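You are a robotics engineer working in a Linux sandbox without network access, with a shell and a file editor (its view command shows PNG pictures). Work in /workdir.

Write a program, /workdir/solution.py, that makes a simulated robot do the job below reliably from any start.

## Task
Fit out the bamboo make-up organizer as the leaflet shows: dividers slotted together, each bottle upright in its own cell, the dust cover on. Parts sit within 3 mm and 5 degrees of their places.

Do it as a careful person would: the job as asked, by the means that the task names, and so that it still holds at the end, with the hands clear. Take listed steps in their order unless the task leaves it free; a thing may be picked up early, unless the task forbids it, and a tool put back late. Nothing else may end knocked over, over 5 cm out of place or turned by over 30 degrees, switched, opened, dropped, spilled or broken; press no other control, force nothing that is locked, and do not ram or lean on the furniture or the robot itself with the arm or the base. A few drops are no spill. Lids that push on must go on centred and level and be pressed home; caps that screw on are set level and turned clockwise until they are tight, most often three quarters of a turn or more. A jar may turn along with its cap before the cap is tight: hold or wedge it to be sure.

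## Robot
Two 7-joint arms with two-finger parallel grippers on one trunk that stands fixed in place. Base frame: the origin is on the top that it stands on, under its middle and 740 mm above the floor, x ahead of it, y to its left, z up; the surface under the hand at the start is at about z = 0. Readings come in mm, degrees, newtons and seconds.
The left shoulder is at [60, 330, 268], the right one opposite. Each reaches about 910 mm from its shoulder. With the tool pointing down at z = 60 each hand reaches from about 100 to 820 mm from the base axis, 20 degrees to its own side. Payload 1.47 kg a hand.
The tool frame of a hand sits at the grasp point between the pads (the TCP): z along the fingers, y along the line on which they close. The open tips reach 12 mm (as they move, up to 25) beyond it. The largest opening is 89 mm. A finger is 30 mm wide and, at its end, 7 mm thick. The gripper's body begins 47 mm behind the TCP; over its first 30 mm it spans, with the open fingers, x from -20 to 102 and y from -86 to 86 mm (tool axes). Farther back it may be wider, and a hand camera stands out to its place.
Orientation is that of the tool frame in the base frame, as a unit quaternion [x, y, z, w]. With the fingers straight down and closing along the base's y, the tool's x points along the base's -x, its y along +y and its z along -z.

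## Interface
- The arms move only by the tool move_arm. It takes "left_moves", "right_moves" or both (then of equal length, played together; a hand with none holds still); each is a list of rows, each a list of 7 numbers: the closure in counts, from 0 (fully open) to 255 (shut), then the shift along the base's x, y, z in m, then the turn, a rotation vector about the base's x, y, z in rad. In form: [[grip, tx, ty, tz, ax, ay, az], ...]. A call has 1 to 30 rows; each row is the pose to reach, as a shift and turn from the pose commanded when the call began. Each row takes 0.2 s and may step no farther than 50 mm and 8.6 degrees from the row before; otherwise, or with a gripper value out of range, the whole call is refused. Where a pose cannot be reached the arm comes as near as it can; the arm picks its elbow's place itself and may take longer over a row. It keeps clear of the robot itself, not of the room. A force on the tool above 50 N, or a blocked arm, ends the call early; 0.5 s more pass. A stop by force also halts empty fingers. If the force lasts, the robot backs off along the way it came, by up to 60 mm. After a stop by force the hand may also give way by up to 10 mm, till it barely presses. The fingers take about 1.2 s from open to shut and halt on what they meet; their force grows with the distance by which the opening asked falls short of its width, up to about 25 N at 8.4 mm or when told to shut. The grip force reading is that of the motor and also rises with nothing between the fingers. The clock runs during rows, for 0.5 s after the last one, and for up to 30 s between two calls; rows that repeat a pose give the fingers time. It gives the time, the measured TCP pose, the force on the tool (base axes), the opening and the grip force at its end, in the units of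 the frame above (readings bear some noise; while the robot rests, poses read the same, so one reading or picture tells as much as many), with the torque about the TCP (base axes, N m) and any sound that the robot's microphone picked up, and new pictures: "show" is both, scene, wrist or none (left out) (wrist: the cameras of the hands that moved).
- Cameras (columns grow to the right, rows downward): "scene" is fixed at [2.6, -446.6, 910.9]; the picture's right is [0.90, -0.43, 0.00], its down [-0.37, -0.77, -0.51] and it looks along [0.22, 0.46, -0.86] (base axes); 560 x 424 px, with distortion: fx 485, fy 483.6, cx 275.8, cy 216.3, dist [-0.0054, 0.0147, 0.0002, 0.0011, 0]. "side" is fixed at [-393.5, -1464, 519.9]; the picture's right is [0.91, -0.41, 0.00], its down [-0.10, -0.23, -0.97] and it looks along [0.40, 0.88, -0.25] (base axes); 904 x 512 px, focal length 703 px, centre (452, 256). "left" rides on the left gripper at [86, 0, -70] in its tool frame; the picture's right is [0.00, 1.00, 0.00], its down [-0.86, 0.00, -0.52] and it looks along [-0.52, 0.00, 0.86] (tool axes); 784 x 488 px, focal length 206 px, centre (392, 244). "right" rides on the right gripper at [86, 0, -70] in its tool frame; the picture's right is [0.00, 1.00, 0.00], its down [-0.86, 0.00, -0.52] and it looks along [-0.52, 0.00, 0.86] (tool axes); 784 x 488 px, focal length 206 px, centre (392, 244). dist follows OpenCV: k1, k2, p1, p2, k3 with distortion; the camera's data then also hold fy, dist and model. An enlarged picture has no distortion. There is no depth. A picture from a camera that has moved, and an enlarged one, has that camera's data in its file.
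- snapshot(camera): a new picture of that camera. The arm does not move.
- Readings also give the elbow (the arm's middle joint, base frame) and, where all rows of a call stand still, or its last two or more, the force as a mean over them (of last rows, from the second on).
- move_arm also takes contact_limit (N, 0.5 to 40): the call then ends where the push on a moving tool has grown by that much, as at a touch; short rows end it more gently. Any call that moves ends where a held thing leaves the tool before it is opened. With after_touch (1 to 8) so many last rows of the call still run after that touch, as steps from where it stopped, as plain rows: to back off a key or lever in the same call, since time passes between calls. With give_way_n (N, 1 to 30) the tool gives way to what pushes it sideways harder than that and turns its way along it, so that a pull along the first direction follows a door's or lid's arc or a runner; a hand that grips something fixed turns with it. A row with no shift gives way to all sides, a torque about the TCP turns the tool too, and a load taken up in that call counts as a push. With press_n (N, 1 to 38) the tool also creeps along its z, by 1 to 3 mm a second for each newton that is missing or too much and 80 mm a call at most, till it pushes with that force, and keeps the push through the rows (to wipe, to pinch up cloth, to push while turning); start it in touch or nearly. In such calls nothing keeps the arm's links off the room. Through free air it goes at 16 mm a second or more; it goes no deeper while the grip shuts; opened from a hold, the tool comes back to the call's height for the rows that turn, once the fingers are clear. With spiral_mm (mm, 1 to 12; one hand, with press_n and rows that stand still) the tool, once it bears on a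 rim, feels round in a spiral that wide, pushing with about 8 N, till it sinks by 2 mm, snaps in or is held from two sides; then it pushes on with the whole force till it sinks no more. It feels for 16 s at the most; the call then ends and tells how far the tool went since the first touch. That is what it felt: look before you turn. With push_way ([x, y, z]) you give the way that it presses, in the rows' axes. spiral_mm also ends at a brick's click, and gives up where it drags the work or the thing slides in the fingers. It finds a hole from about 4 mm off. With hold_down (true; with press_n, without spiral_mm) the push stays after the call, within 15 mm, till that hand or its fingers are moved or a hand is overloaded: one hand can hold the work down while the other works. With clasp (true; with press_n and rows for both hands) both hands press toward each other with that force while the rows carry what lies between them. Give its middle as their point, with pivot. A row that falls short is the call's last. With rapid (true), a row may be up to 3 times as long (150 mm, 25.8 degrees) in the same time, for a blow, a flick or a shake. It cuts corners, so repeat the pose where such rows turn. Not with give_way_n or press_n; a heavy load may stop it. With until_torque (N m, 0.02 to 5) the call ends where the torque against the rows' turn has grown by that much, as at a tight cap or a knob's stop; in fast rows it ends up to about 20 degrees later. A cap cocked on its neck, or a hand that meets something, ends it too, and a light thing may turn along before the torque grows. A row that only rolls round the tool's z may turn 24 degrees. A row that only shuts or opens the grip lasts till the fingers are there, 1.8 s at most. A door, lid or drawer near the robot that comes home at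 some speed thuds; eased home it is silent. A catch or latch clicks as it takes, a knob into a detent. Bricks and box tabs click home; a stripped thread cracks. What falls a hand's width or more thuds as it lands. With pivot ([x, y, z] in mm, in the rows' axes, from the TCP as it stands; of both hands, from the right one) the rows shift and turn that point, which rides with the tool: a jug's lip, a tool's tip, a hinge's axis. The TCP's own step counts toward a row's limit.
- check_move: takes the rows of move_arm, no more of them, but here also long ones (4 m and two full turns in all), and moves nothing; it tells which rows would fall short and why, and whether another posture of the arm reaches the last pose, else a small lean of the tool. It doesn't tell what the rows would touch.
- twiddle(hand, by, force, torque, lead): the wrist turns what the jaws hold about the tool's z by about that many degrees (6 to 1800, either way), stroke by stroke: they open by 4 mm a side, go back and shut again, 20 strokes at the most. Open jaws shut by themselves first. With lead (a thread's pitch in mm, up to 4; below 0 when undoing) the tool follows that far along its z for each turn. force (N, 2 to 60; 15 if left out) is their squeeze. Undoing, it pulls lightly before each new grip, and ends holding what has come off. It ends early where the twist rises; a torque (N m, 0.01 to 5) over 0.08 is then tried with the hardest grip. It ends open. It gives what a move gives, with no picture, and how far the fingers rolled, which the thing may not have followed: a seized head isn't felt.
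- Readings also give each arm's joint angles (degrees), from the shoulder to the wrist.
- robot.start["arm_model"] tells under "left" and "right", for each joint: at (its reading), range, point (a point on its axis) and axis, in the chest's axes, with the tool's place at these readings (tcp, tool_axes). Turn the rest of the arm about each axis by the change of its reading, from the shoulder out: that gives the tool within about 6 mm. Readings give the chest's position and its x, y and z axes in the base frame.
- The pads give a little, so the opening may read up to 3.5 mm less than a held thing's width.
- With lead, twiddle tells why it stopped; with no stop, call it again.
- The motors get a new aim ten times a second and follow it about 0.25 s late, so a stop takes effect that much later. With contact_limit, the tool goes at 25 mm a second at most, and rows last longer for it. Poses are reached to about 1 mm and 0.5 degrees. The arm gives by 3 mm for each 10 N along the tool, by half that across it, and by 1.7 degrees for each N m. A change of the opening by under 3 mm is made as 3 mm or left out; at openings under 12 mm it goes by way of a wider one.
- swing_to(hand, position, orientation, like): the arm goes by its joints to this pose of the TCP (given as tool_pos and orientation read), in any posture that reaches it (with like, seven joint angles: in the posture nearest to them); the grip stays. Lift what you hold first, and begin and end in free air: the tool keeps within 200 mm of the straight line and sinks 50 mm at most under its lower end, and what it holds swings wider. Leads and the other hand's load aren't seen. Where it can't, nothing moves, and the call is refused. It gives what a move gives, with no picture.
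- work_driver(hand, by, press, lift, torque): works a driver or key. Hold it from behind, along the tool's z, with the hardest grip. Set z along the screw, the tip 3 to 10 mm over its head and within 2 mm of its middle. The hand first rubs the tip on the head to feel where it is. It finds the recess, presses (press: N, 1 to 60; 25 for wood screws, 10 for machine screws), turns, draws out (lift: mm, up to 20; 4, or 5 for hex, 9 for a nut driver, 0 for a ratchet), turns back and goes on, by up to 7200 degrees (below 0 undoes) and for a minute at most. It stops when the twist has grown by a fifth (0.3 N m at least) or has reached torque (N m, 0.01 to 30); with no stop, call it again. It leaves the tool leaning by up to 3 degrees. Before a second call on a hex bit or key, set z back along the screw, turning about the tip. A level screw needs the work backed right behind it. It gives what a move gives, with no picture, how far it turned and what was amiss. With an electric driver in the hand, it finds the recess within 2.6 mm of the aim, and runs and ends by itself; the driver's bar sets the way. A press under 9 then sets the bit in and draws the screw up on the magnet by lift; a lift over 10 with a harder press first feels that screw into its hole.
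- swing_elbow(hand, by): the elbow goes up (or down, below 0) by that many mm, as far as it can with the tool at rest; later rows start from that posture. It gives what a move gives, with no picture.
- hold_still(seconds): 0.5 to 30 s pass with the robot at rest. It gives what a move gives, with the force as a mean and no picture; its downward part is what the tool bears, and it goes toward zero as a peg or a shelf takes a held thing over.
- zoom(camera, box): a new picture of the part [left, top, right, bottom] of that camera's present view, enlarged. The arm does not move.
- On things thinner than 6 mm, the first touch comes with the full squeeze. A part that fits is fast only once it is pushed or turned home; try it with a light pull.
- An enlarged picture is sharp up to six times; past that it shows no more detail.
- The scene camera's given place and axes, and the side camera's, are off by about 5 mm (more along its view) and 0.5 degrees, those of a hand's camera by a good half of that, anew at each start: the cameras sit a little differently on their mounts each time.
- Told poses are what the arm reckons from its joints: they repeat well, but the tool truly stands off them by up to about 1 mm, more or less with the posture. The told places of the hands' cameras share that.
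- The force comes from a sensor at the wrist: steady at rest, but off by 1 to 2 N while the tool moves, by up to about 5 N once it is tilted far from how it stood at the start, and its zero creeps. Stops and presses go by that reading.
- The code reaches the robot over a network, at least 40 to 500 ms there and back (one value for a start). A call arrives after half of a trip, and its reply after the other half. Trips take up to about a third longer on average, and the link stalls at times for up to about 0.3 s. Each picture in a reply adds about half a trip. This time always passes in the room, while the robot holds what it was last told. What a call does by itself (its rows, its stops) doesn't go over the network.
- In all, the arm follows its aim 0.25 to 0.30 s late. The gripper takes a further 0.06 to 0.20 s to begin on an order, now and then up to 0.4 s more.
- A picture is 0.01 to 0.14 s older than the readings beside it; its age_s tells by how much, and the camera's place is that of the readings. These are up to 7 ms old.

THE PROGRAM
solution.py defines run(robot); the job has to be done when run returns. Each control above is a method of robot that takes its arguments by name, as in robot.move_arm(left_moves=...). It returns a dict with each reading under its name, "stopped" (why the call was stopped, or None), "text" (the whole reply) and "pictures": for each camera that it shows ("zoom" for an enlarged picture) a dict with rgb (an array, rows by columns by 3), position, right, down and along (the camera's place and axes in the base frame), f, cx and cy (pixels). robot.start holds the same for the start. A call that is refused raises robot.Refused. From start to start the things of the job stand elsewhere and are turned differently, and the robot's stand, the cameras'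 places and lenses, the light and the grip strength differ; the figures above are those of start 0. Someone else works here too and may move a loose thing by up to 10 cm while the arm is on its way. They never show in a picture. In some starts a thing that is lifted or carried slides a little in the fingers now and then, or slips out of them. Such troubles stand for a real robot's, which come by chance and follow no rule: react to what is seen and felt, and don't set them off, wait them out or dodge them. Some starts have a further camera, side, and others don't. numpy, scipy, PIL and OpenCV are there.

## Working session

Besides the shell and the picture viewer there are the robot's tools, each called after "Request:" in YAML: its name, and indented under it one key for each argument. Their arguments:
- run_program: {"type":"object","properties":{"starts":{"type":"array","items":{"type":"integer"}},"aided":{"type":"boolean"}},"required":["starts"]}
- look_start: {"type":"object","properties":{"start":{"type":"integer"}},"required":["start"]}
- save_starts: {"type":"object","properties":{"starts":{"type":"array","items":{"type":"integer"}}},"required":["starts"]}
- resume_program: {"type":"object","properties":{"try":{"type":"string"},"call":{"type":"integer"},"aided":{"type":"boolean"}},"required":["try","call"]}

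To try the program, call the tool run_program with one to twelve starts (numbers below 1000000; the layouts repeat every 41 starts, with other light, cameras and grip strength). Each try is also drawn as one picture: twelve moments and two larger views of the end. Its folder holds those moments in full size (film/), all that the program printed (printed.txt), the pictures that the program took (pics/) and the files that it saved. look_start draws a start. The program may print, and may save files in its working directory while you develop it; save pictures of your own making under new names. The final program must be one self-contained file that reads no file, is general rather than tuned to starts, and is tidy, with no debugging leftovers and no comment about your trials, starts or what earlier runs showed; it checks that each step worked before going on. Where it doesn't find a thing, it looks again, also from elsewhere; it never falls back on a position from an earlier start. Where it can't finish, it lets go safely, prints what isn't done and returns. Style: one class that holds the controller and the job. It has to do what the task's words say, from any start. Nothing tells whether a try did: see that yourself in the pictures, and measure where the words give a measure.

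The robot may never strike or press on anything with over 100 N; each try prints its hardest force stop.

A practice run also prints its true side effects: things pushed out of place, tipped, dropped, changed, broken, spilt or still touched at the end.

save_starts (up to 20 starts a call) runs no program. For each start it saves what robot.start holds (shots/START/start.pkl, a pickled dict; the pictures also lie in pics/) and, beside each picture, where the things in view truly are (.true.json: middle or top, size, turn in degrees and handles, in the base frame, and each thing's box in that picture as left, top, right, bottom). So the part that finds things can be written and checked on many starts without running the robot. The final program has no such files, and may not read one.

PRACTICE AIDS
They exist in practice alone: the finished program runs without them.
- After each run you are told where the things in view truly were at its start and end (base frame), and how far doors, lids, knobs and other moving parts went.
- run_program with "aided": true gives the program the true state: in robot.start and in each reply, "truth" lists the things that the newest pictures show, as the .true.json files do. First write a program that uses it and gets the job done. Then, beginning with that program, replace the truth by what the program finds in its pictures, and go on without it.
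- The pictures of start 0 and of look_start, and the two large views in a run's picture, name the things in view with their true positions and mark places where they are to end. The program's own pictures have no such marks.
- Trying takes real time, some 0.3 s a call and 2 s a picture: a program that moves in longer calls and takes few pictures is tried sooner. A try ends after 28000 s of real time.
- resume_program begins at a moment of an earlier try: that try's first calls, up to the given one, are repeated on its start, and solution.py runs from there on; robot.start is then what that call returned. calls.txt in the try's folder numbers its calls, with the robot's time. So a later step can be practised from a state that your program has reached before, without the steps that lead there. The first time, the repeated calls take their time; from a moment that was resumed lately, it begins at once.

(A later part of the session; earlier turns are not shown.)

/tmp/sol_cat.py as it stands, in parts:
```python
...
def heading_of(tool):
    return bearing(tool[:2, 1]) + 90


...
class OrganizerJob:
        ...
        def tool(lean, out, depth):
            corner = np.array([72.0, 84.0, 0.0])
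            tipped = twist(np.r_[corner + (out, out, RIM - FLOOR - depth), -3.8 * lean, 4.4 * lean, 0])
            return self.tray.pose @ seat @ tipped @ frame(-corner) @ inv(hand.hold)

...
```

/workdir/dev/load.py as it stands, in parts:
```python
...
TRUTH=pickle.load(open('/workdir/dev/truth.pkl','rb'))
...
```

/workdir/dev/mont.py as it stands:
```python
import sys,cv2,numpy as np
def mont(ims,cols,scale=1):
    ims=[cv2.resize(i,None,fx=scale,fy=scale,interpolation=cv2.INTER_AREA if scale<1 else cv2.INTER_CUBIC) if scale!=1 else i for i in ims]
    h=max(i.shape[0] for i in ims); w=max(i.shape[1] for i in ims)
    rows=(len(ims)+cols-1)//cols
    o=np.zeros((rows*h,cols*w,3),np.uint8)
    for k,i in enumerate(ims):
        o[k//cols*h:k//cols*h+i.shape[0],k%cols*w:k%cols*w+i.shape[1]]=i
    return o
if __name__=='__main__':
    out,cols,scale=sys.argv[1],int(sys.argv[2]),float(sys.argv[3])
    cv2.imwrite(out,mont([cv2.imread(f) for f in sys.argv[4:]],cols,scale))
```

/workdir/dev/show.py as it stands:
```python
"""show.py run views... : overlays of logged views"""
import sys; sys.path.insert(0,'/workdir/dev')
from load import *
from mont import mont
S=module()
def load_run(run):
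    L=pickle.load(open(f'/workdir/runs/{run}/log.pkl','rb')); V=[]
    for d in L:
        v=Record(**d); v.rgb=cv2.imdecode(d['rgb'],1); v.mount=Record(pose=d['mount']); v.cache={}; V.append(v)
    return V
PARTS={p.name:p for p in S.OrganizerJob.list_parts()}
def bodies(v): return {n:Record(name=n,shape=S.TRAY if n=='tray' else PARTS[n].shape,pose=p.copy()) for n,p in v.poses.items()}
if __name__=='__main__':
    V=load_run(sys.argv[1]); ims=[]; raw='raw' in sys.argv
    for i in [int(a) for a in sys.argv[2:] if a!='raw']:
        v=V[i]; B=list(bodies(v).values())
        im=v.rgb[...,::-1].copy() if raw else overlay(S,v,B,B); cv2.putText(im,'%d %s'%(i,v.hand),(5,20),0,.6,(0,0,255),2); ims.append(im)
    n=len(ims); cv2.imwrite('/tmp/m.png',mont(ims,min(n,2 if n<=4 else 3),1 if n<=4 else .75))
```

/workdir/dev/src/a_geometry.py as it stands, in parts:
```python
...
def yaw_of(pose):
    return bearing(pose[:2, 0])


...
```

```bash
cd /workdir && echo 63; grep "SHORT" runs/020_start63/log.txt | cut -c1-420; grep -B6 -A6 "NOT PLACED" runs/020_start63/log.txt | cut -c1-150; echo 75; grep -B6 -A9 "LOADOFF" runs/020_start75/log.txt | cut -c1-200; grep -B3 -A9 "MOVED" runs/020_start75/log.txt | cut -c1-170;  echo 43; grep -B4 -A6 "SHORT" runs/020_start43/log.txt | cut -c1-200; echo 42;  grep -B4 "SHORT" runs/020_start42/log.txt runs/020_start45/log.txt -h| cut -c1-200
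```

```text
63
[  42|c22|v5] SHORT left stopped in row 17 (left hand): the arm was blocked (forearm on something outside); the commanded pose is now the measured one [-108.23 -121.98  -58.8    -0.32   -0.03  -16.3 ] 88.80 [0.1 0.  0. ]
[ 103|c59|v13] SHORT left stopped in row 2 (left hand): the arm was blocked; the commanded pose is now the measured one [444.56 903.5  -41.7    0.03  -0.48  66.82] 88.80 [-0.1  0.   0.2]
[ 105|c63|v13] SHORT left stopped in row 2 (left hand): the arm was blocked; the commanded pose is now the measured one [113.32 988.01 -38.9    0.09  -0.89  86.46] 88.80 [-0.1 -0.1  0.1]
[ 916|c706|v113] grip 23.70 [ 44.  27.  20. 102. -12.  53. -15.]
[ 922|c710|v114] tray 0.60 0.86 [ 0.64  0.2  -0.01]
[ 922|c711|v115]   slid? 0.05 [-4.05 -0.13  5.72 -0.11  0.3  -0.07]
[ 922|c711|v115] load 0.41 [ 0.31 -0.34  0.02 -0.34 -0.31 -0.  ]
[ 922|c711|v115]   true load [ 0.77 -0.35 -0.62] yaw -0.22 tilt 0 gap 23.70
[ 927|c714|v116] tray 0.59 0.69 [-0.34 -0.92  0.03]
[ 927|c714|v116] NOT PLACED None
[ 929|c716|v117] tray 0.62 0.92 [-0.23 -0.23 -0.02]
[ 931|c719|v118] tray 0.62 0.84 [ 0.08  0.01 -0.01]
[ 931|c720|v119]   slid? 0.03 [  1.7    0.34   2.78   0.18 -10.02   0.14]
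[ 931|c720|v119] load 0.41 [-0.23  0.32 -0.01 -0.02 -0.08 -0.08]
[ 931|c720|v119]   true load [ 0.7  -0.79 -0.01] yaw 0.23 tilt 0 gap 23.70
[ 937|c723|v120] tray 0.59 0.82 [0.01 0.31 0.04]
75
[ 325|c197|v34] plan short divider 1 left spot -8.00 tilt 0.00 rolls -69.51 -28.97 room 13.00 4.87
[ 329|c200|v35] recheck short divider 1 0.72 [0.07 0.05 0.04]
[ 342|c207|v35] grip 4.80 [ 11.  -6.  14. 160.   2.  26. -71.]
[ 347|c211|v36] tray 0.82 1.00 [-0.1  -0.26  0.01]
[ 347|c212|v37]   slid? 0.01 [-6.89 -0.37  3.37  0.08  6.47 -0.27]
[ 347|c212|v37] load 0.73 [ 3.96 -0.68 -0.   -0.5  -0.05  0.02]
[ 347|c212|v37] LOADOFF [-4.17  0.16 -0.49] yaw 0.10 tilt 1 gap 4.80
[ 352|c215|v38] tray 0.81 1.00 [ 0.2  -0.09 -0.02]
[ 352|c216|v39]   slid? 0.08 [-7.86  0.28  4.69  0.07  9.76 -0.14]
[ 352|c216|v39] load 0.72 [-3.96  0.3  -0.01  0.22 -0.13 -0.09]
[ 352|c216|v39]   true load [-0.56  0.34 -0.7 ] yaw -0.59 tilt 1 gap 4.80
[ 388|c247|v39] ease True left -0.6 -0.6:-0.6,0.7,5.1
[ 392|c250|v40] tray 0.82 0.99 [ 0.02 -0.14 -0.03]
[ 392|c251|v41] seated 0.86 [-2.58 -0.21  2.4  -0.2   1.75 -0.08]
[ 393|c254|v41] plan short divider 2 left spot -8.00 tilt 0.00 rolls -66.62 -35.17 room 13.00 4.84
[ 397|c257|v42] recheck short divider 2 0.73 [-0.05  0.1  -0.07]
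[ 858|c613|v107] seated 0.70 [ 0.25 -0.31  0.33 -0.12  0.02  0.55]
[ 859|c616|v107] plan green serum right spot -0.00 tilt 0.00 rolls -3.16 15.84 room 54.50 9.60
[ 862|c619|v108] recheck green serum 0.75 [-0.12  0.06 -0.71]
[ 864|c621|v108] MOVED green serum bo [377.0, -179.0, 39.0] by 89 tilt 0 yaw 113.00 111.00
[ 872|c624|v108] grip 0.00 [ 24. -26.   1. 170.   2.  36.   3.]
[ 872|c624|v108] not gripped None
[ 875|c626|v108] NOT PICKED green serum
[ 876|c629|v108] plan green serum right spot 0.00 tilt 0.00 rolls -48.89 -29.16 room 54.50 10.06
[ 879|c632|v109] recheck green serum 0.12 [6.82 7.01 0.36]
[ 879|c632|v109] LOSE green serum [ 297.22 -219.43    0.  ] {'name': 'green serum bottle', 'centre': [377.0, -179.0, 39.0], 'size': [39.0, 39.0, 77.0], 'yaw': 113.0, 'til
[ 882|c635|v110] spot green [0.78 0.43 0.37]
[ 884|c638|v110] plan green serum right spot -0.00 tilt 0.00 rolls 37.09 15.84 room 53.77 9.60
[ 888|c641|v111] recheck green serum 0.72 [-0.44  0.14  0.2 ]
43
[ 161|c71|v18] recheck cream foundation 0.64 [0.58 0.29 0.52]
[ 161|c71|v18] tone 70.350746 61.42578
[ 165|c74|v19] recheck beige foundation 0.67 [-0.26 -0.43  1.26]
[ 165|c74|v19] tone 89.84157 75.5188
[ 167|c76|v19] SHORT left None [-886.9   175.3     6.8     0.04    0.46  158.8 ] 88.80 [-0.2  0.2  0.2]
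[ 167|c77|v19]   check: left (row 1: the arm would meet the other arm; short by 6.0 mm and 0.0 degrees; another posture of the ar
[ 212|c175|v19] LOSE brown foundation [ 470.6  -199.33   -0.  ] {'name': 'brown foundation bottle', 'centre': [471.0, -199.0, 37.0], 'size': [24.0, 39.0, 74.0], 'yaw': -137.0, 'tilt': 0, 'foot_top_z':
[ 616|c1055|v19] spot cream []
[ 616|c1055|v19] spot beige []
[ 616|c1055|v19] spot brown []
[ 625|c1075|v19] end worst 504.8 mm 156 deg; bad: 14
42
[ 517|c356|v55] seated 0.70 [-0.59  0.35 -0.23 -0.01  0.46 -0.03]
[ 532|c363|v55]   check: left (row 8: the arm would meet the other arm; short by 14.0 mm and 0.0 degrees; another posture of the a
[ 532|c366|v55]   check: left (row 12: the arm would meet the other arm; short by 36.0 mm and 0.0 degrees; another posture of the 
[ 532|c370|v55] plan beige foundation left spot -0.00 tilt 0.00 rolls 2.17 -68.58 room 57.00 10.03
[ 544|c373|v55] SHORT left None [  -0.85   -0.94 -122.1    -0.32   -0.04   -0.22] 34.80 [ 0.9 -0.5  0.7]
--
[ 602|c380|v61] tray 0.72 0.95 [-0.29 -0.18  0.02]
[ 602|c381|v62] seated 0.63 [-0.65 -0.78 -0.64 -0.66  0.36  0.8 ]
[ 605|c384|v62] plan brown foundation right spot 2.42 tilt -22.00 rolls 1.79 53.82 room 42.98 19.06
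[ 610|c387|v63] recheck brown foundation 0.72 [ 0.2  -0.52  0.5 ]
[ 615|c389|v63] SHORT right None [ 0.27 -0.23 -9.6  -0.04  0.34 -0.06] 34.80 [0.5 0.5 0.4]
```

View /workdir/runs/020_start63/film.png

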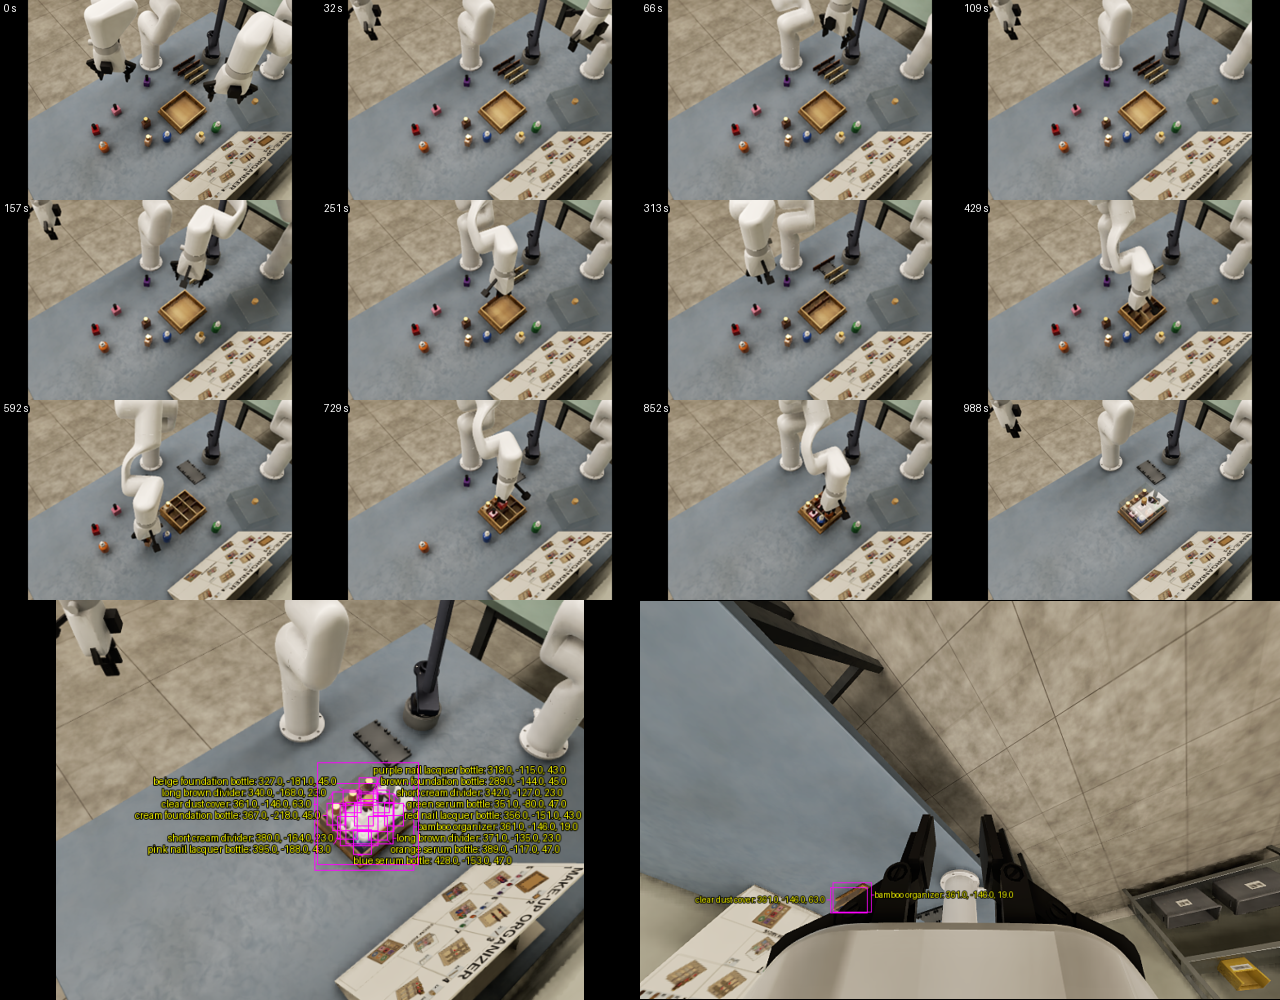

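```bash
cd /workdir && head -14 runs/020_start63/log.txt | cut -c1-170; python3 - <<'E'
import sys; sys.path.insert(0,'/workdir/dev')
from show import *
V=load_run('020_start63')
for i,v in enumerate(V[:18]): print(i,v.hand,round(v.time),v.tool[:3,3].round(),round(S.heading_of(v.tool)))
print(V[5].leaflet[:3,3],S.yaw_of(V[5].leaflet))
V=load_run('020_start53')
for i in (21,22,23,24): print(i,[ (t['centre'],t['yaw'],t['tilt']) for t in V[i].truth if 'long' in t['name']], V[i].poses.get('long divider 1',np.eye(4))[:3,3])
import pickle
print([ (s,round(t['yaw']),) for s in range(40) for t in TRUTH[s] if 'leaflet' in t['name']])
E
python3 dev/show.py 020_start53 21 22 23 24
```

```text
[  42|c22|v5] SHORT left stopped in row 17 (left hand): the arm was blocked (forearm on something outside); the commanded pose is now the measured one [-108.23 -121.98  -
[  66|c39|v9] spot wood [0.72 0.28]
[  89|c52|v13] calibrate right 4 3 0.97 [ 2.25  3.27 -1.97 -0.1  -0.12 -0.17]
[ 102|c57|v13]   check: left (row 11: joint 1, 2 at its end (1 is at the shoulder); short by 38.0 mm and 11.0 degrees; another po
[ 103|c59|v13] SHORT left stopped in row 2 (left hand): the arm was blocked; the commanded pose is now the measured one [444.56 903.5  -41.7    0.03  -0.48  66.82] 88.80 
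[ 103|c61|v13]   check: left (row 13: the arm would meet the robot's body; short by 28.0 mm and 8.0 degrees; another posture of t
[ 105|c63|v13] SHORT left stopped in row 2 (left hand): the arm was blocked; the commanded pose is now the measured one [113.32 988.01 -38.9    0.09  -0.89  86.46] 88.80 
[ 105|c64|v13]   check: left (row 11: joint 1, 2 at its end (1 is at the shoulder); short by 19.0 mm and 5.0 degrees; another pos
[ 105|c65|v13]   check: left (row 13: joint 1, 2 at its end (1 is at the shoulder); short by 10.0 mm and 2.0 degrees; another pos
[ 105|c66|v13]   check: left (row 14: the arm would meet the robot's body; short by 48.0 mm and 12.0 degrees; another posture of 
[ 107|c68|v13]   check: left (row 11: joint 1, 2 at its end (1 is at the shoulder); short by 19.0 mm and 4.0 degrees; another pos
[ 107|c69|v13]   check: left (row 13: joint 1, 2 at its end (1 is at the shoulder); short by 37.0 mm and 8.0 degrees; another pos
[ 107|c70|v13]   check: left (row 14: the arm would meet the robot's body; short by 27.0 mm and 6.0 degrees; another posture of t
[ 109|c72|v13]   check: left (row 11: joint 1, 2 at its end (1 is at the shoulder); short by 15.0 mm and 3.0 degrees; another pos
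0 left 0 [462. -21. 300.] 180
1 right 0 [ 405. -422.  301.] 180
2 left 18 [330. 330. 320.] 0
3 left 22 [270. 300. 320.] 90
4 left 29 [240.  -0. 320.] -90
5 left 32 [200. 130. 320.] 220
6 right 51 [ 330. -330.  321.] 0
7 right 55 [ 270. -301.  320.] 270
8 right 62 [240.  -0. 320.] 90
9 right 66 [ 200. -131.  320.] 140
10 right 77 [ 360. -110.  215.] -84
11 right 80 [ 319. -136.  160.] -8
12 right 85 [ 353. -178.  214.] 71
13 right 89 [ 402. -169.  160.] 146
14 left 145 [ 383. -130.  260.] 212
15 left 149 [ 396. -143.  215.] 188
16 left 153 [ 368. -103.  160.] 262
17 left 157 [ 328. -137.  215.] -18
[657.57  22.85  -0.  ] -46.8954644678049
21 [([154.0, 315.0, 23.0], -83.0, 0), ([194.0, 320.0, 23.0], -83.0, 0)] [193.34 320.82   8.  ]
22 [([154.0, 315.0, 23.0], -83.0, 0), ([194.0, 318.0, 23.0], -83.0, 0)] [0. 0. 0.]
23 [([154.0, 315.0, 23.0], -83.0, 0), ([194.0, 318.0, 23.0], -83.0, 0)] [188.78 317.98   0.  ]
24 [([154.0, 315.0, 23.0], -83.0, 0), ([194.0, 318.0, 23.0], -83.0, 0)] [193.5  322.66   0.  ]
[(1, -87), (3, -89), (6, -91), (9, -91), (12, -91), (15, -91), (17, -96), (18, -88), (20, -91), (21, -86), (22, -47), (23, -90), (24, -90), (25, -91), (26, -89), (28, -88), (30, -90), (31, -82), (32, -90), (34, -90), (36, -93), (38, -91)]
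```

View /tmp/m.png

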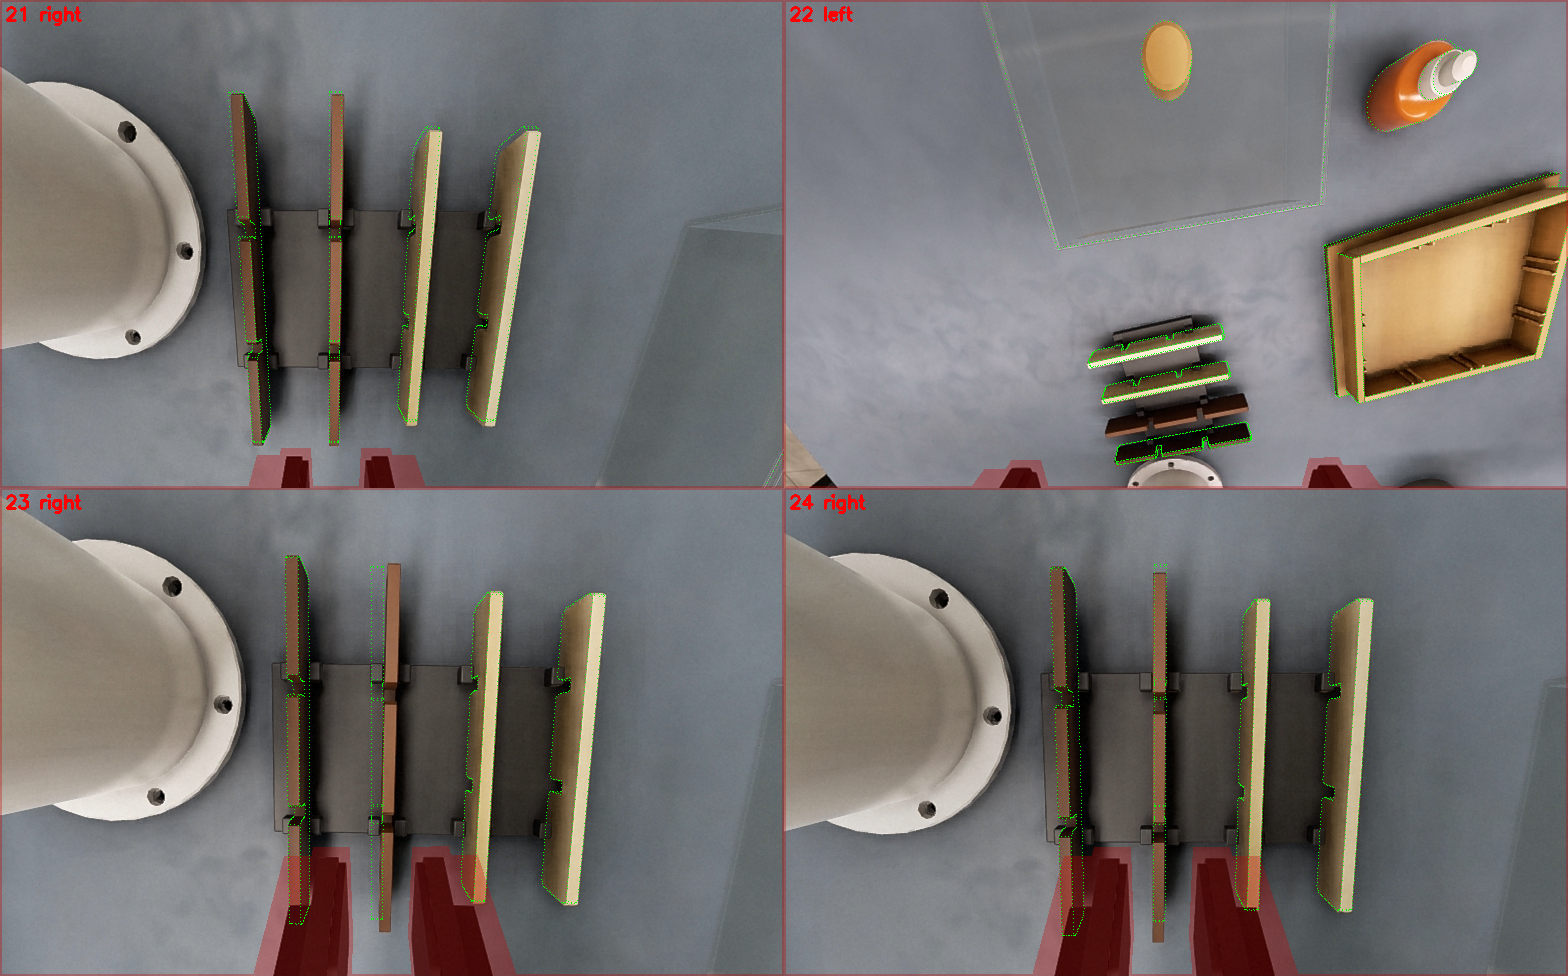

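```bash
cd /workdir
grep -h "fall short" runs/*/printed.txt | cut -c1-420 | awk 'NR%9==1' | head -9; grep -h -c "" runs/020_start43/log.txt; sed -n '/SHORT/,$p' runs/020_start43/log.txt | cut -c1-170 | head -8
```

```text
{'stopped': None, 'text': 'right hand would fall short: row 2, 3 (row 2: the arm is stretched; short by 265.0 mm and 0.0 degrees; no clear posture reaches the last pose from here)', 'right hand would fall short': 'row 2, 3 (row 2: the arm is stretched; short by 265.0 mm and 0.0 degrees; no clear posture reaches the last pose from here)', 'pictures': {}}
[  56|  6|v9]   check: right hand would fall short: row 20, 21, 22, 23, 24, 25, 26, 27, 28, 29, 30 (row 20: joint 7 at its end (1 is at the shoulder); short by 3.0 mm and 47.0 degrees; another posture of the arm reaches the last pose)
[  56|  6|v9]   check: right hand would fall short: row 22, 23, 24, 25, 26, 27, 28, 29, 30 (row 22: joint 7 at its end (1 is at the shoulder); short by 3.0 mm and 43.0 degrees; another posture of the arm reaches the last pose)
[  85|  8|v12]   check: left hand would fall short: row 20, 21, 22, 23, 24, 25, 26, 27, 28, 29, 30 (row 20: the arm would meet the robot's body; short by 5.0 mm and 36.0 degrees; another posture of the arm reaches the last pose)
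[  85|  8|v12]   check: left hand would fall short: row 18, 19, 20, 21, 22, 23 (row 18: the arm would meet the robot's body; short by 1.0 mm and 20.0 degrees; another posture of the arm reaches the last pose)
[ 189| 27|v22]   check: left hand would fall short: row 25, 26, 27, 28, 29 (row 25: joint 7 at its end (1 is at the shoulder); short by 0.0 mm and 4.0 degrees; another posture of the arm reaches the last pose)
[  45|  6|v7]   check: right hand would fall short: (row 22: joint 7 at its end (1 is at the shoulder); short by 2.0 mm and 47.0 degrees; another posture of the arm reaches 
[  75|  7|v11]   check: left hand would fall short: (row 23: joint 7 at its end (1 is at the shoulder); short by 6.0 mm and 39.0 degrees; another posture of the arm reaches t
31
[ 167|c76|v19] SHORT left None [-886.9   175.3     6.8     0.04    0.46  158.8 ] 88.80 [-0.2  0.2  0.2]
[ 167|c77|v19]   check: left (row 1: the arm would meet the other arm; short by 6.0 mm and 0.0 degrees; another posture of the ar
[ 212|c175|v19] LOSE brown foundation [ 470.6  -199.33   -0.  ] {'name': 'brown foundation bottle', 'centre': [471.0, -199.0, 37.0], 'size': [24.0, 39.0, 74.0], 'yaw': -1
[ 616|c1055|v19] spot cream []
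[ 616|c1055|v19] spot beige []
[ 616|c1055|v19] spot brown []
[ 625|c1075|v19] end worst 504.8 mm 156 deg; bad: 14
```

```bash
cd /workdir && wc -l dev/src/*.py && cat dev/src/a_geometry.py dev/src/b_things.py
```

```text
  175 dev/src/a_geometry.py
  116 dev/src/b_things.py
  322 dev/src/c_vision.py
  267 dev/src/d_control.py
  220 dev/src/e_find.py
  246 dev/src/f_job.py
 1346 total
"""Fits out the bamboo make-up organizer: dividers, bottles and dust cover, in the leaflet's order.

Lengths are in mm and angles in degrees. A pose is a 4 x 4 matrix in the base frame. Each thing has a shape made
of convex solids, which serves to find it in the hand cameras' pictures and to keep the hands clear of it.
"""
import heapq
import itertools
from operator import itemgetter
from types import SimpleNamespace as Record

import cv2
import numpy as np
from numpy.linalg import inv, norm
from scipy.optimize import least_squares
from scipy.spatial import ConvexHull
from scipy.spatial.transform import Rotation

first_of = itemgetter(0)


# ---------------------------------------------------------------- poses

def frame(place, axes=np.eye(3)):
    pose = np.eye(4)
    pose[:3, :3], pose[:3, 3] = axes, place
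    return pose


def spin(axis, angle):
    return frame((0, 0, 0), Rotation.from_euler(axis, angle, degrees=True).as_matrix())


def level(x, y, yaw=0.0, z=0.0):
    return frame((x, y, z)) @ spin('z', yaw)


def twist(step):
    """The pose for a shift followed by a rotation vector."""
    return frame(step[:3], Rotation.from_rotvec(step[3:], degrees=True).as_matrix())


def untwist(pose):
    return np.r_[pose[:3, 3], Rotation.from_matrix(pose[:3, :3]).as_rotvec(degrees=True)]


def carry(pose, points):
    return np.asarray(points, float) @ pose[:3, :3].T + pose[:3, 3]


def wrap(angle, period=360):
    return (angle + period / 2) % period - period / 2


def bearing(vector):
    return np.degrees(np.arctan2(vector[1], vector[0]))


def yaw_of(pose):
    return bearing(pose[:2, 0])


def raised(pose, height):
    return frame((0, 0, height)) @ pose


def thinned(poses, count):
    """At most so many of the poses, evenly spread, with the first and the last."""
    return [poses[i] for i in np.unique(np.linspace(0, len(poses) - 1, count).round().astype(int))]


def unit(angle):
    return np.array([np.cos(np.radians(angle)), np.sin(np.radians(angle)), 0.0])


# ---------------------------------------------------------------- shapes

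def block(xs, ys, zs):
    return np.array(list(itertools.product(xs, ys, zs)), float)


def disc(span, step):
    """Level shifts on a grid, out to the span."""
    line = np.arange(-(span // step), span // step + 1) * step
    shifts = block(line, line, [0])
    return shifts[norm(shifts, axis=1) <= span + step / 2]


def turned(*profile):
    """Corners of a round solid, given as (radius, height) pairs."""
    return np.array([r * unit(a) + (0, 0, z) for r, z in profile for a in range(0, 360, 9)])


def rounded(x, y, z, radius):
    """Corners of a box with rounded edges that stands on the origin."""
    ball = np.array([np.cos(np.radians(b)) * unit(a) + (0, 0, np.sin(np.radians(b)))
                     for a in range(0, 91, 30) for b in range(0, 91, 30)])
    corner = np.array([x, y, z]) / 2 - radius + radius * ball
    return np.vstack([corner * signs for signs in block((-1, 1), (-1, 1), (-1, 1))]) + (0, 0, z / 2)


def hull_edges(corners, hull, pitch):
    """Samples along a solid's edges: place, direction, the normals of the two faces, and length."""
    samples = []
    for i, (triangle, normal) in enumerate(zip(hull.simplices, hull.equations[:, :3])):
        for k, j in enumerate(hull.neighbors[i]):
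            other = hull.equations[j, :3]
            if j > i and normal @ other < 0.9999:
                a, b = corners[np.delete(triangle, k)]
                length = norm(b - a)
                count = max(1, round(length / pitch))
                samples += [[*(a + (b - a) * (n + 0.5) / count), *(b - a) / length, *normal, *other, length / count]
                            for n in range(count)]
    return np.array(samples)


def shape(*solids, pitch=2.5, stress_ends=0):
    """Face planes and samples of edges and skin, for convex solids that are each given as (paint, corners).

    Clear solids hide nothing and show no edges; a seam's edges show as bright lines. Where solids of one paint
    join there is no edge. A long thin shape may have its short edges count for more.
    """
    hulls = [(paint, corners, ConvexHull(corners)) for paint, corners in solids]
    planes, edges, skin, paints, cloud = [], [], [], [], []
    rng = np.random.default_rng(0)
    for paint, corners, hull in hulls:
        own, triangles = hull_edges(corners, hull, pitch), corners[hull.simplices]
        area = norm(np.cross(triangles[:, 1] - triangles[:, 0], triangles[:, 2] - triangles[:, 0]), axis=1) / 2
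        picks = rng.choice(len(area), int(area.sum() / pitch ** 2) + 1, p=area / area.sum())
        spots = np.einsum('nk,nkd->nd', rng.dirichlet((1, 1, 1), len(picks)), triangles[picks])
        cloud += [own[:, :3], spots]
        for faces in (h.equations for p, _, h in hulls if p == paint and h is not hull):
            own = own[(own[:, :3] @ faces[:, :3].T + faces[:, 3]).max(1) > 0.01]
        own[:, 12] *= 1 + stress_ends * (abs(own[:, 3]) < 0.9)
        if paint != 'clear':
            edges.append(np.c_[own, np.full(len(own), paint == 'seam')])
        if paint not in ('clear', 'seam'):
            planes.append(np.unique(hull.equations.round(5), axis=0))
            skin.append(np.c_[spots, hull.equations[picks, :3]][::4])
            paints += [paint] * len(skin[-1])
    corners, cloud = np.vstack([c for _, c in solids]), np.vstack(cloud)
    low, high = corners.min(0), corners.max(0)
    return Record(planes=planes, edges=np.vstack(edges), skin=np.vstack(skin), paints=np.array(paints),
                  cloud=cloud[np.unique(cloud // (2 * pitch), axis=0, return_index=True)[1]],
                  box=np.array([low, high]), corners=block(*zip(low, high)), middle=(low + high) / 2,
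                  radius=norm(high - low) / 2)


def gap_to(boxes, points):
    """The least distance between boxes, each given as its lower and upper corner, and points."""
    outside = np.maximum(np.maximum(boxes[:, None, 0] - points, points - boxes[:, None, 1]), 0)
    return np.sqrt((outside ** 2).sum(2).min(initial=1e4))


def gaps_to_rays(places, starts, eye):
    """How far places lie from the stretches between starts and the eye."""
    rays = eye - starts
    along = np.clip(((places - starts) * rays).sum(-1) / (rays * rays).sum(-1), 0, 1)
    return norm(starts + along[:, None] * rays - places, axis=1)


def blocked(points, eye, body, grow):
    """Which of the points the body hides from the eye, with its solids grown by so much."""
    back = inv(body.pose)
    points, eye = carry(back, points), carry(back, eye)
    near = np.flatnonzero(gaps_to_rays(body.shape.middle, points, eye) < body.shape.radius + 2 * abs(grow))
    hidden = np.zeros(len(points), bool)
    for planes in body.shape.planes if len(near) else ():
        a = points[near] @ planes[:, :3].T + planes[:, 3] - grow
        b = planes[:, :3] @ eye + planes[:, 3] - grow
        t = a / np.where(a == b, 1e-9, a - b)
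        enter = np.where(a > 0, np.where(b > 0, 2, t), 0).max(1)
        leave = np.where((a <= 0) & (b > 0), t, 1).min(1)
        hidden[near[enter < leave]] = True
    return hidden


# ---------------------------------------------------------------- the organizer and its parts

FLOOR, RIM = 8.0, 38.0
LONG_SLOTS, SHORT_SLOTS = (-30.5, 14.5), (-26.5, 26.5)
CELL_ROWS = (-53.0, 0.0, 53.0)
RACK_ROWS = (-60.0, -20.0, 20.0, 60.0)


def tray_shape():
    solids = [block((-79, 79), (-91, 91), (0, FLOOR))]
    for s in (-1, 1):
        solids += [block((s * 65, s * 71), (-77, 77), (FLOOR, RIM)), block((-71, 71), (s * 77, s * 83), (FLOOR, RIM))]
    return shape(*[('wood', c) for c in solids])


def divider_shape(paint, length, notches, notched_on_top):
    """A divider that stands on the origin: a whole half, and a half in three pieces between the notches."""
    end = length / 2
    whole, cut = ((0, 4, 15), (15, 26, 30)) if notched_on_top else ((15, 26, 30), (0, 4, 15))

    def piece(left, right, heights):
        outline = []
        for z in heights:
            outer = z in (0, 30)
            outline += [(x - s * outer * (2 if abs(x) == end else 1.2), y, z)
                        for x, s in ((left, -1), (right, 1)) for y in (-2.5, 2.5)]
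        return paint, np.array(outline, float)

    a, b = notches
    return shape(piece(-end, end, whole), piece(-end, a - 3, cut), piece(a + 3, b - 3, cut), piece(b + 3, end, cut),
                 pitch=1.7, stress_ends=3)


def rack_shape(dividers):
    """The holder and the dividers that stand in it, as one shape."""
    return shape(('dark', HOLDER.corners), *[(d.paint, d.shape.corners + (0, d.rack_row, FLOOR)) for d in dividers],
                 stress_ends=2)


def bottle_shape(kind, colour):
    if kind == 'serum':
        return shape((colour, turned((17.5, 0), (19.5, 2), (19.5, 41), (17, 46), (11, 49))),
                     ('white', turned((10, 49), (10, 62))), ('white', turned((6, 62), (6, 74), (3.5, 77))))
    if kind == 'lacquer':
        return shape((colour, rounded(31, 39, 36, 4)), ('black', turned((8, 36), (8, 70))))
    return shape((colour, rounded(24, 39, 50, 3.5)), ('gold', turned((9.5, 50), (9.5, 74))))


COLOURS = {'foundation': ('cream', 'beige', 'brown'), 'lacquer': ('pink', 'red', 'purple'),
           'serum': ('blue', 'orange', 'green')}

TRAY = tray_shape()
RIBS = shape(*[('wood', block((x + s * 3.5, x + s * 6.5), (e * 74, e * 77), (FLOOR, RIM)))
               for x in LONG_SLOTS for s in (-1, 1) for e in (-1, 1)])
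LONG = divider_shape('walnut', 153, SHORT_SLOTS, True)
SHORT = divider_shape('maple', 129, LONG_SLOTS, False)
HOLDER = shape(('dark', block((-40, 40), (-75, 75), (0, FLOOR))))
KNOB = shape(('wood', turned((12, 87), (12, 109))))
COVER = shape(('wood', turned((12, 87), (12, 109))), ('clear', block((-75, 75), (-87, 87), (0, 87))),
              ('seam', block((-73.7, 73.7), (-85.7, 85.7), (84.5, 84.51))))
SHEET = shape(('paper', np.array([(x, y, z) for x in (-210, 210) for y, z in ((-96, 0), (38, 265), (40, 264))])),
              pitch=8)
LEAFLET = shape(('paper', np.array([(x, y, z) for x in (-210, 210) for y, z in ((-96, 0), (38, 265), (97, 0))])),
                pitch=5)
WALL_BEHIND_LEAFLET = 125
PILLAR = shape(('robot', turned((63, 0), (63, 10))), ('robot', turned((48, 0), (48, 160), (62, 330))), pitch=5)
POST = shape(('robot', turned((50, 0), (50, 48))), ('robot', block((-120, 70), (-28, 28), (90, 112))),
             ('robot', np.vstack([turned((22, 0)), turned((22, 600)) - (140, 0, 0)])), pitch=5)

# Ranges of hue, saturation and lightness, from CIE Lab.
ANY_HUE = (-180, 180)
PAINTS = {
    'cream': ((70, 92), (13, 30), (35, 90)), 'beige': ((56, 68), (30, 56), (25, 68)),
    'brown': ((38, 56), (25, 62), (6, 38)), 'pink': ((-2, 16), (28, 65), (25, 70)),
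    'red': ((22, 37), (62, 130), (12, 45)), 'purple': ((-54, -36), (45, 110), (6, 35)),
    'blue': ((-80, -66), (45, 100), (10, 45)), 'orange': ((45, 61), (64, 95), (20, 62)),
    'green': ((135, 151), (35, 80), (14, 55)), 'gold': ((70, 98), (35, 80), (18, 95)),
    'wood': ((68, 83), (40, 70), (20, 75)), 'maple': ((77, 100), (14, 48), (25, 95)),
    'walnut': ((35, 62), (20, 60), (4, 45)), 'black': (ANY_HUE, (0, 200), (0, 14)),
    'white': (ANY_HUE, (0, 15), (62, 100)), 'paper': (ANY_HUE, (0, 14), (60, 100)),
    'grey': (ANY_HUE, (0, 6), (25, 66)), 'slate': ((-170, -50), (0, 25), (20, 70)),
}


# ---------------------------------------------------------------- the hand

def tip_reach(opening):
    """How far the fingertips reach beyond the TCP."""
    return np.interp(opening, (40, 70, 89), (25, 19, 12))


def hand_blocks(opening):
    """The hand as boxes in the tool frame, each as its lower and upper corner."""
    inner, tip = opening / 2, tip_reach(opening)
    boxes = [((-38, -55, -150), (38, 55, -47)), ((-60, -40, -122), (0, 40, -80)),
             ((38, -20, -102), (108, 20, -60)), ((-55, -55, -300), (55, 55, -150))]
    for near, far, top, bottom in ((0, 8, tip - 4, tip), (0, 15, tip - 45, tip - 4), (0, 30, tip - 65, tip - 45),
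                                   (0, max(64 - inner, 42), -75, tip - 60)):
        boxes += [((-15, inner + near, top), (15, inner + far, bottom)),
                  ((-15, -inner - far, top), (15, -inner - near, bottom))]
    return np.array(boxes, float)


def pointing_down(heading, tilt=0.0):
    """The tool's axes with its camera toward the heading; a tilt above 0 lifts the camera."""
    return spin('z', heading) @ spin('x', 180) @ spin('y', tilt)


def heading_of(tool):
    return bearing(tool[:2, 1]) + 90


def wrist_of(tool):
    return carry(tool, (0, 0, -247))
```

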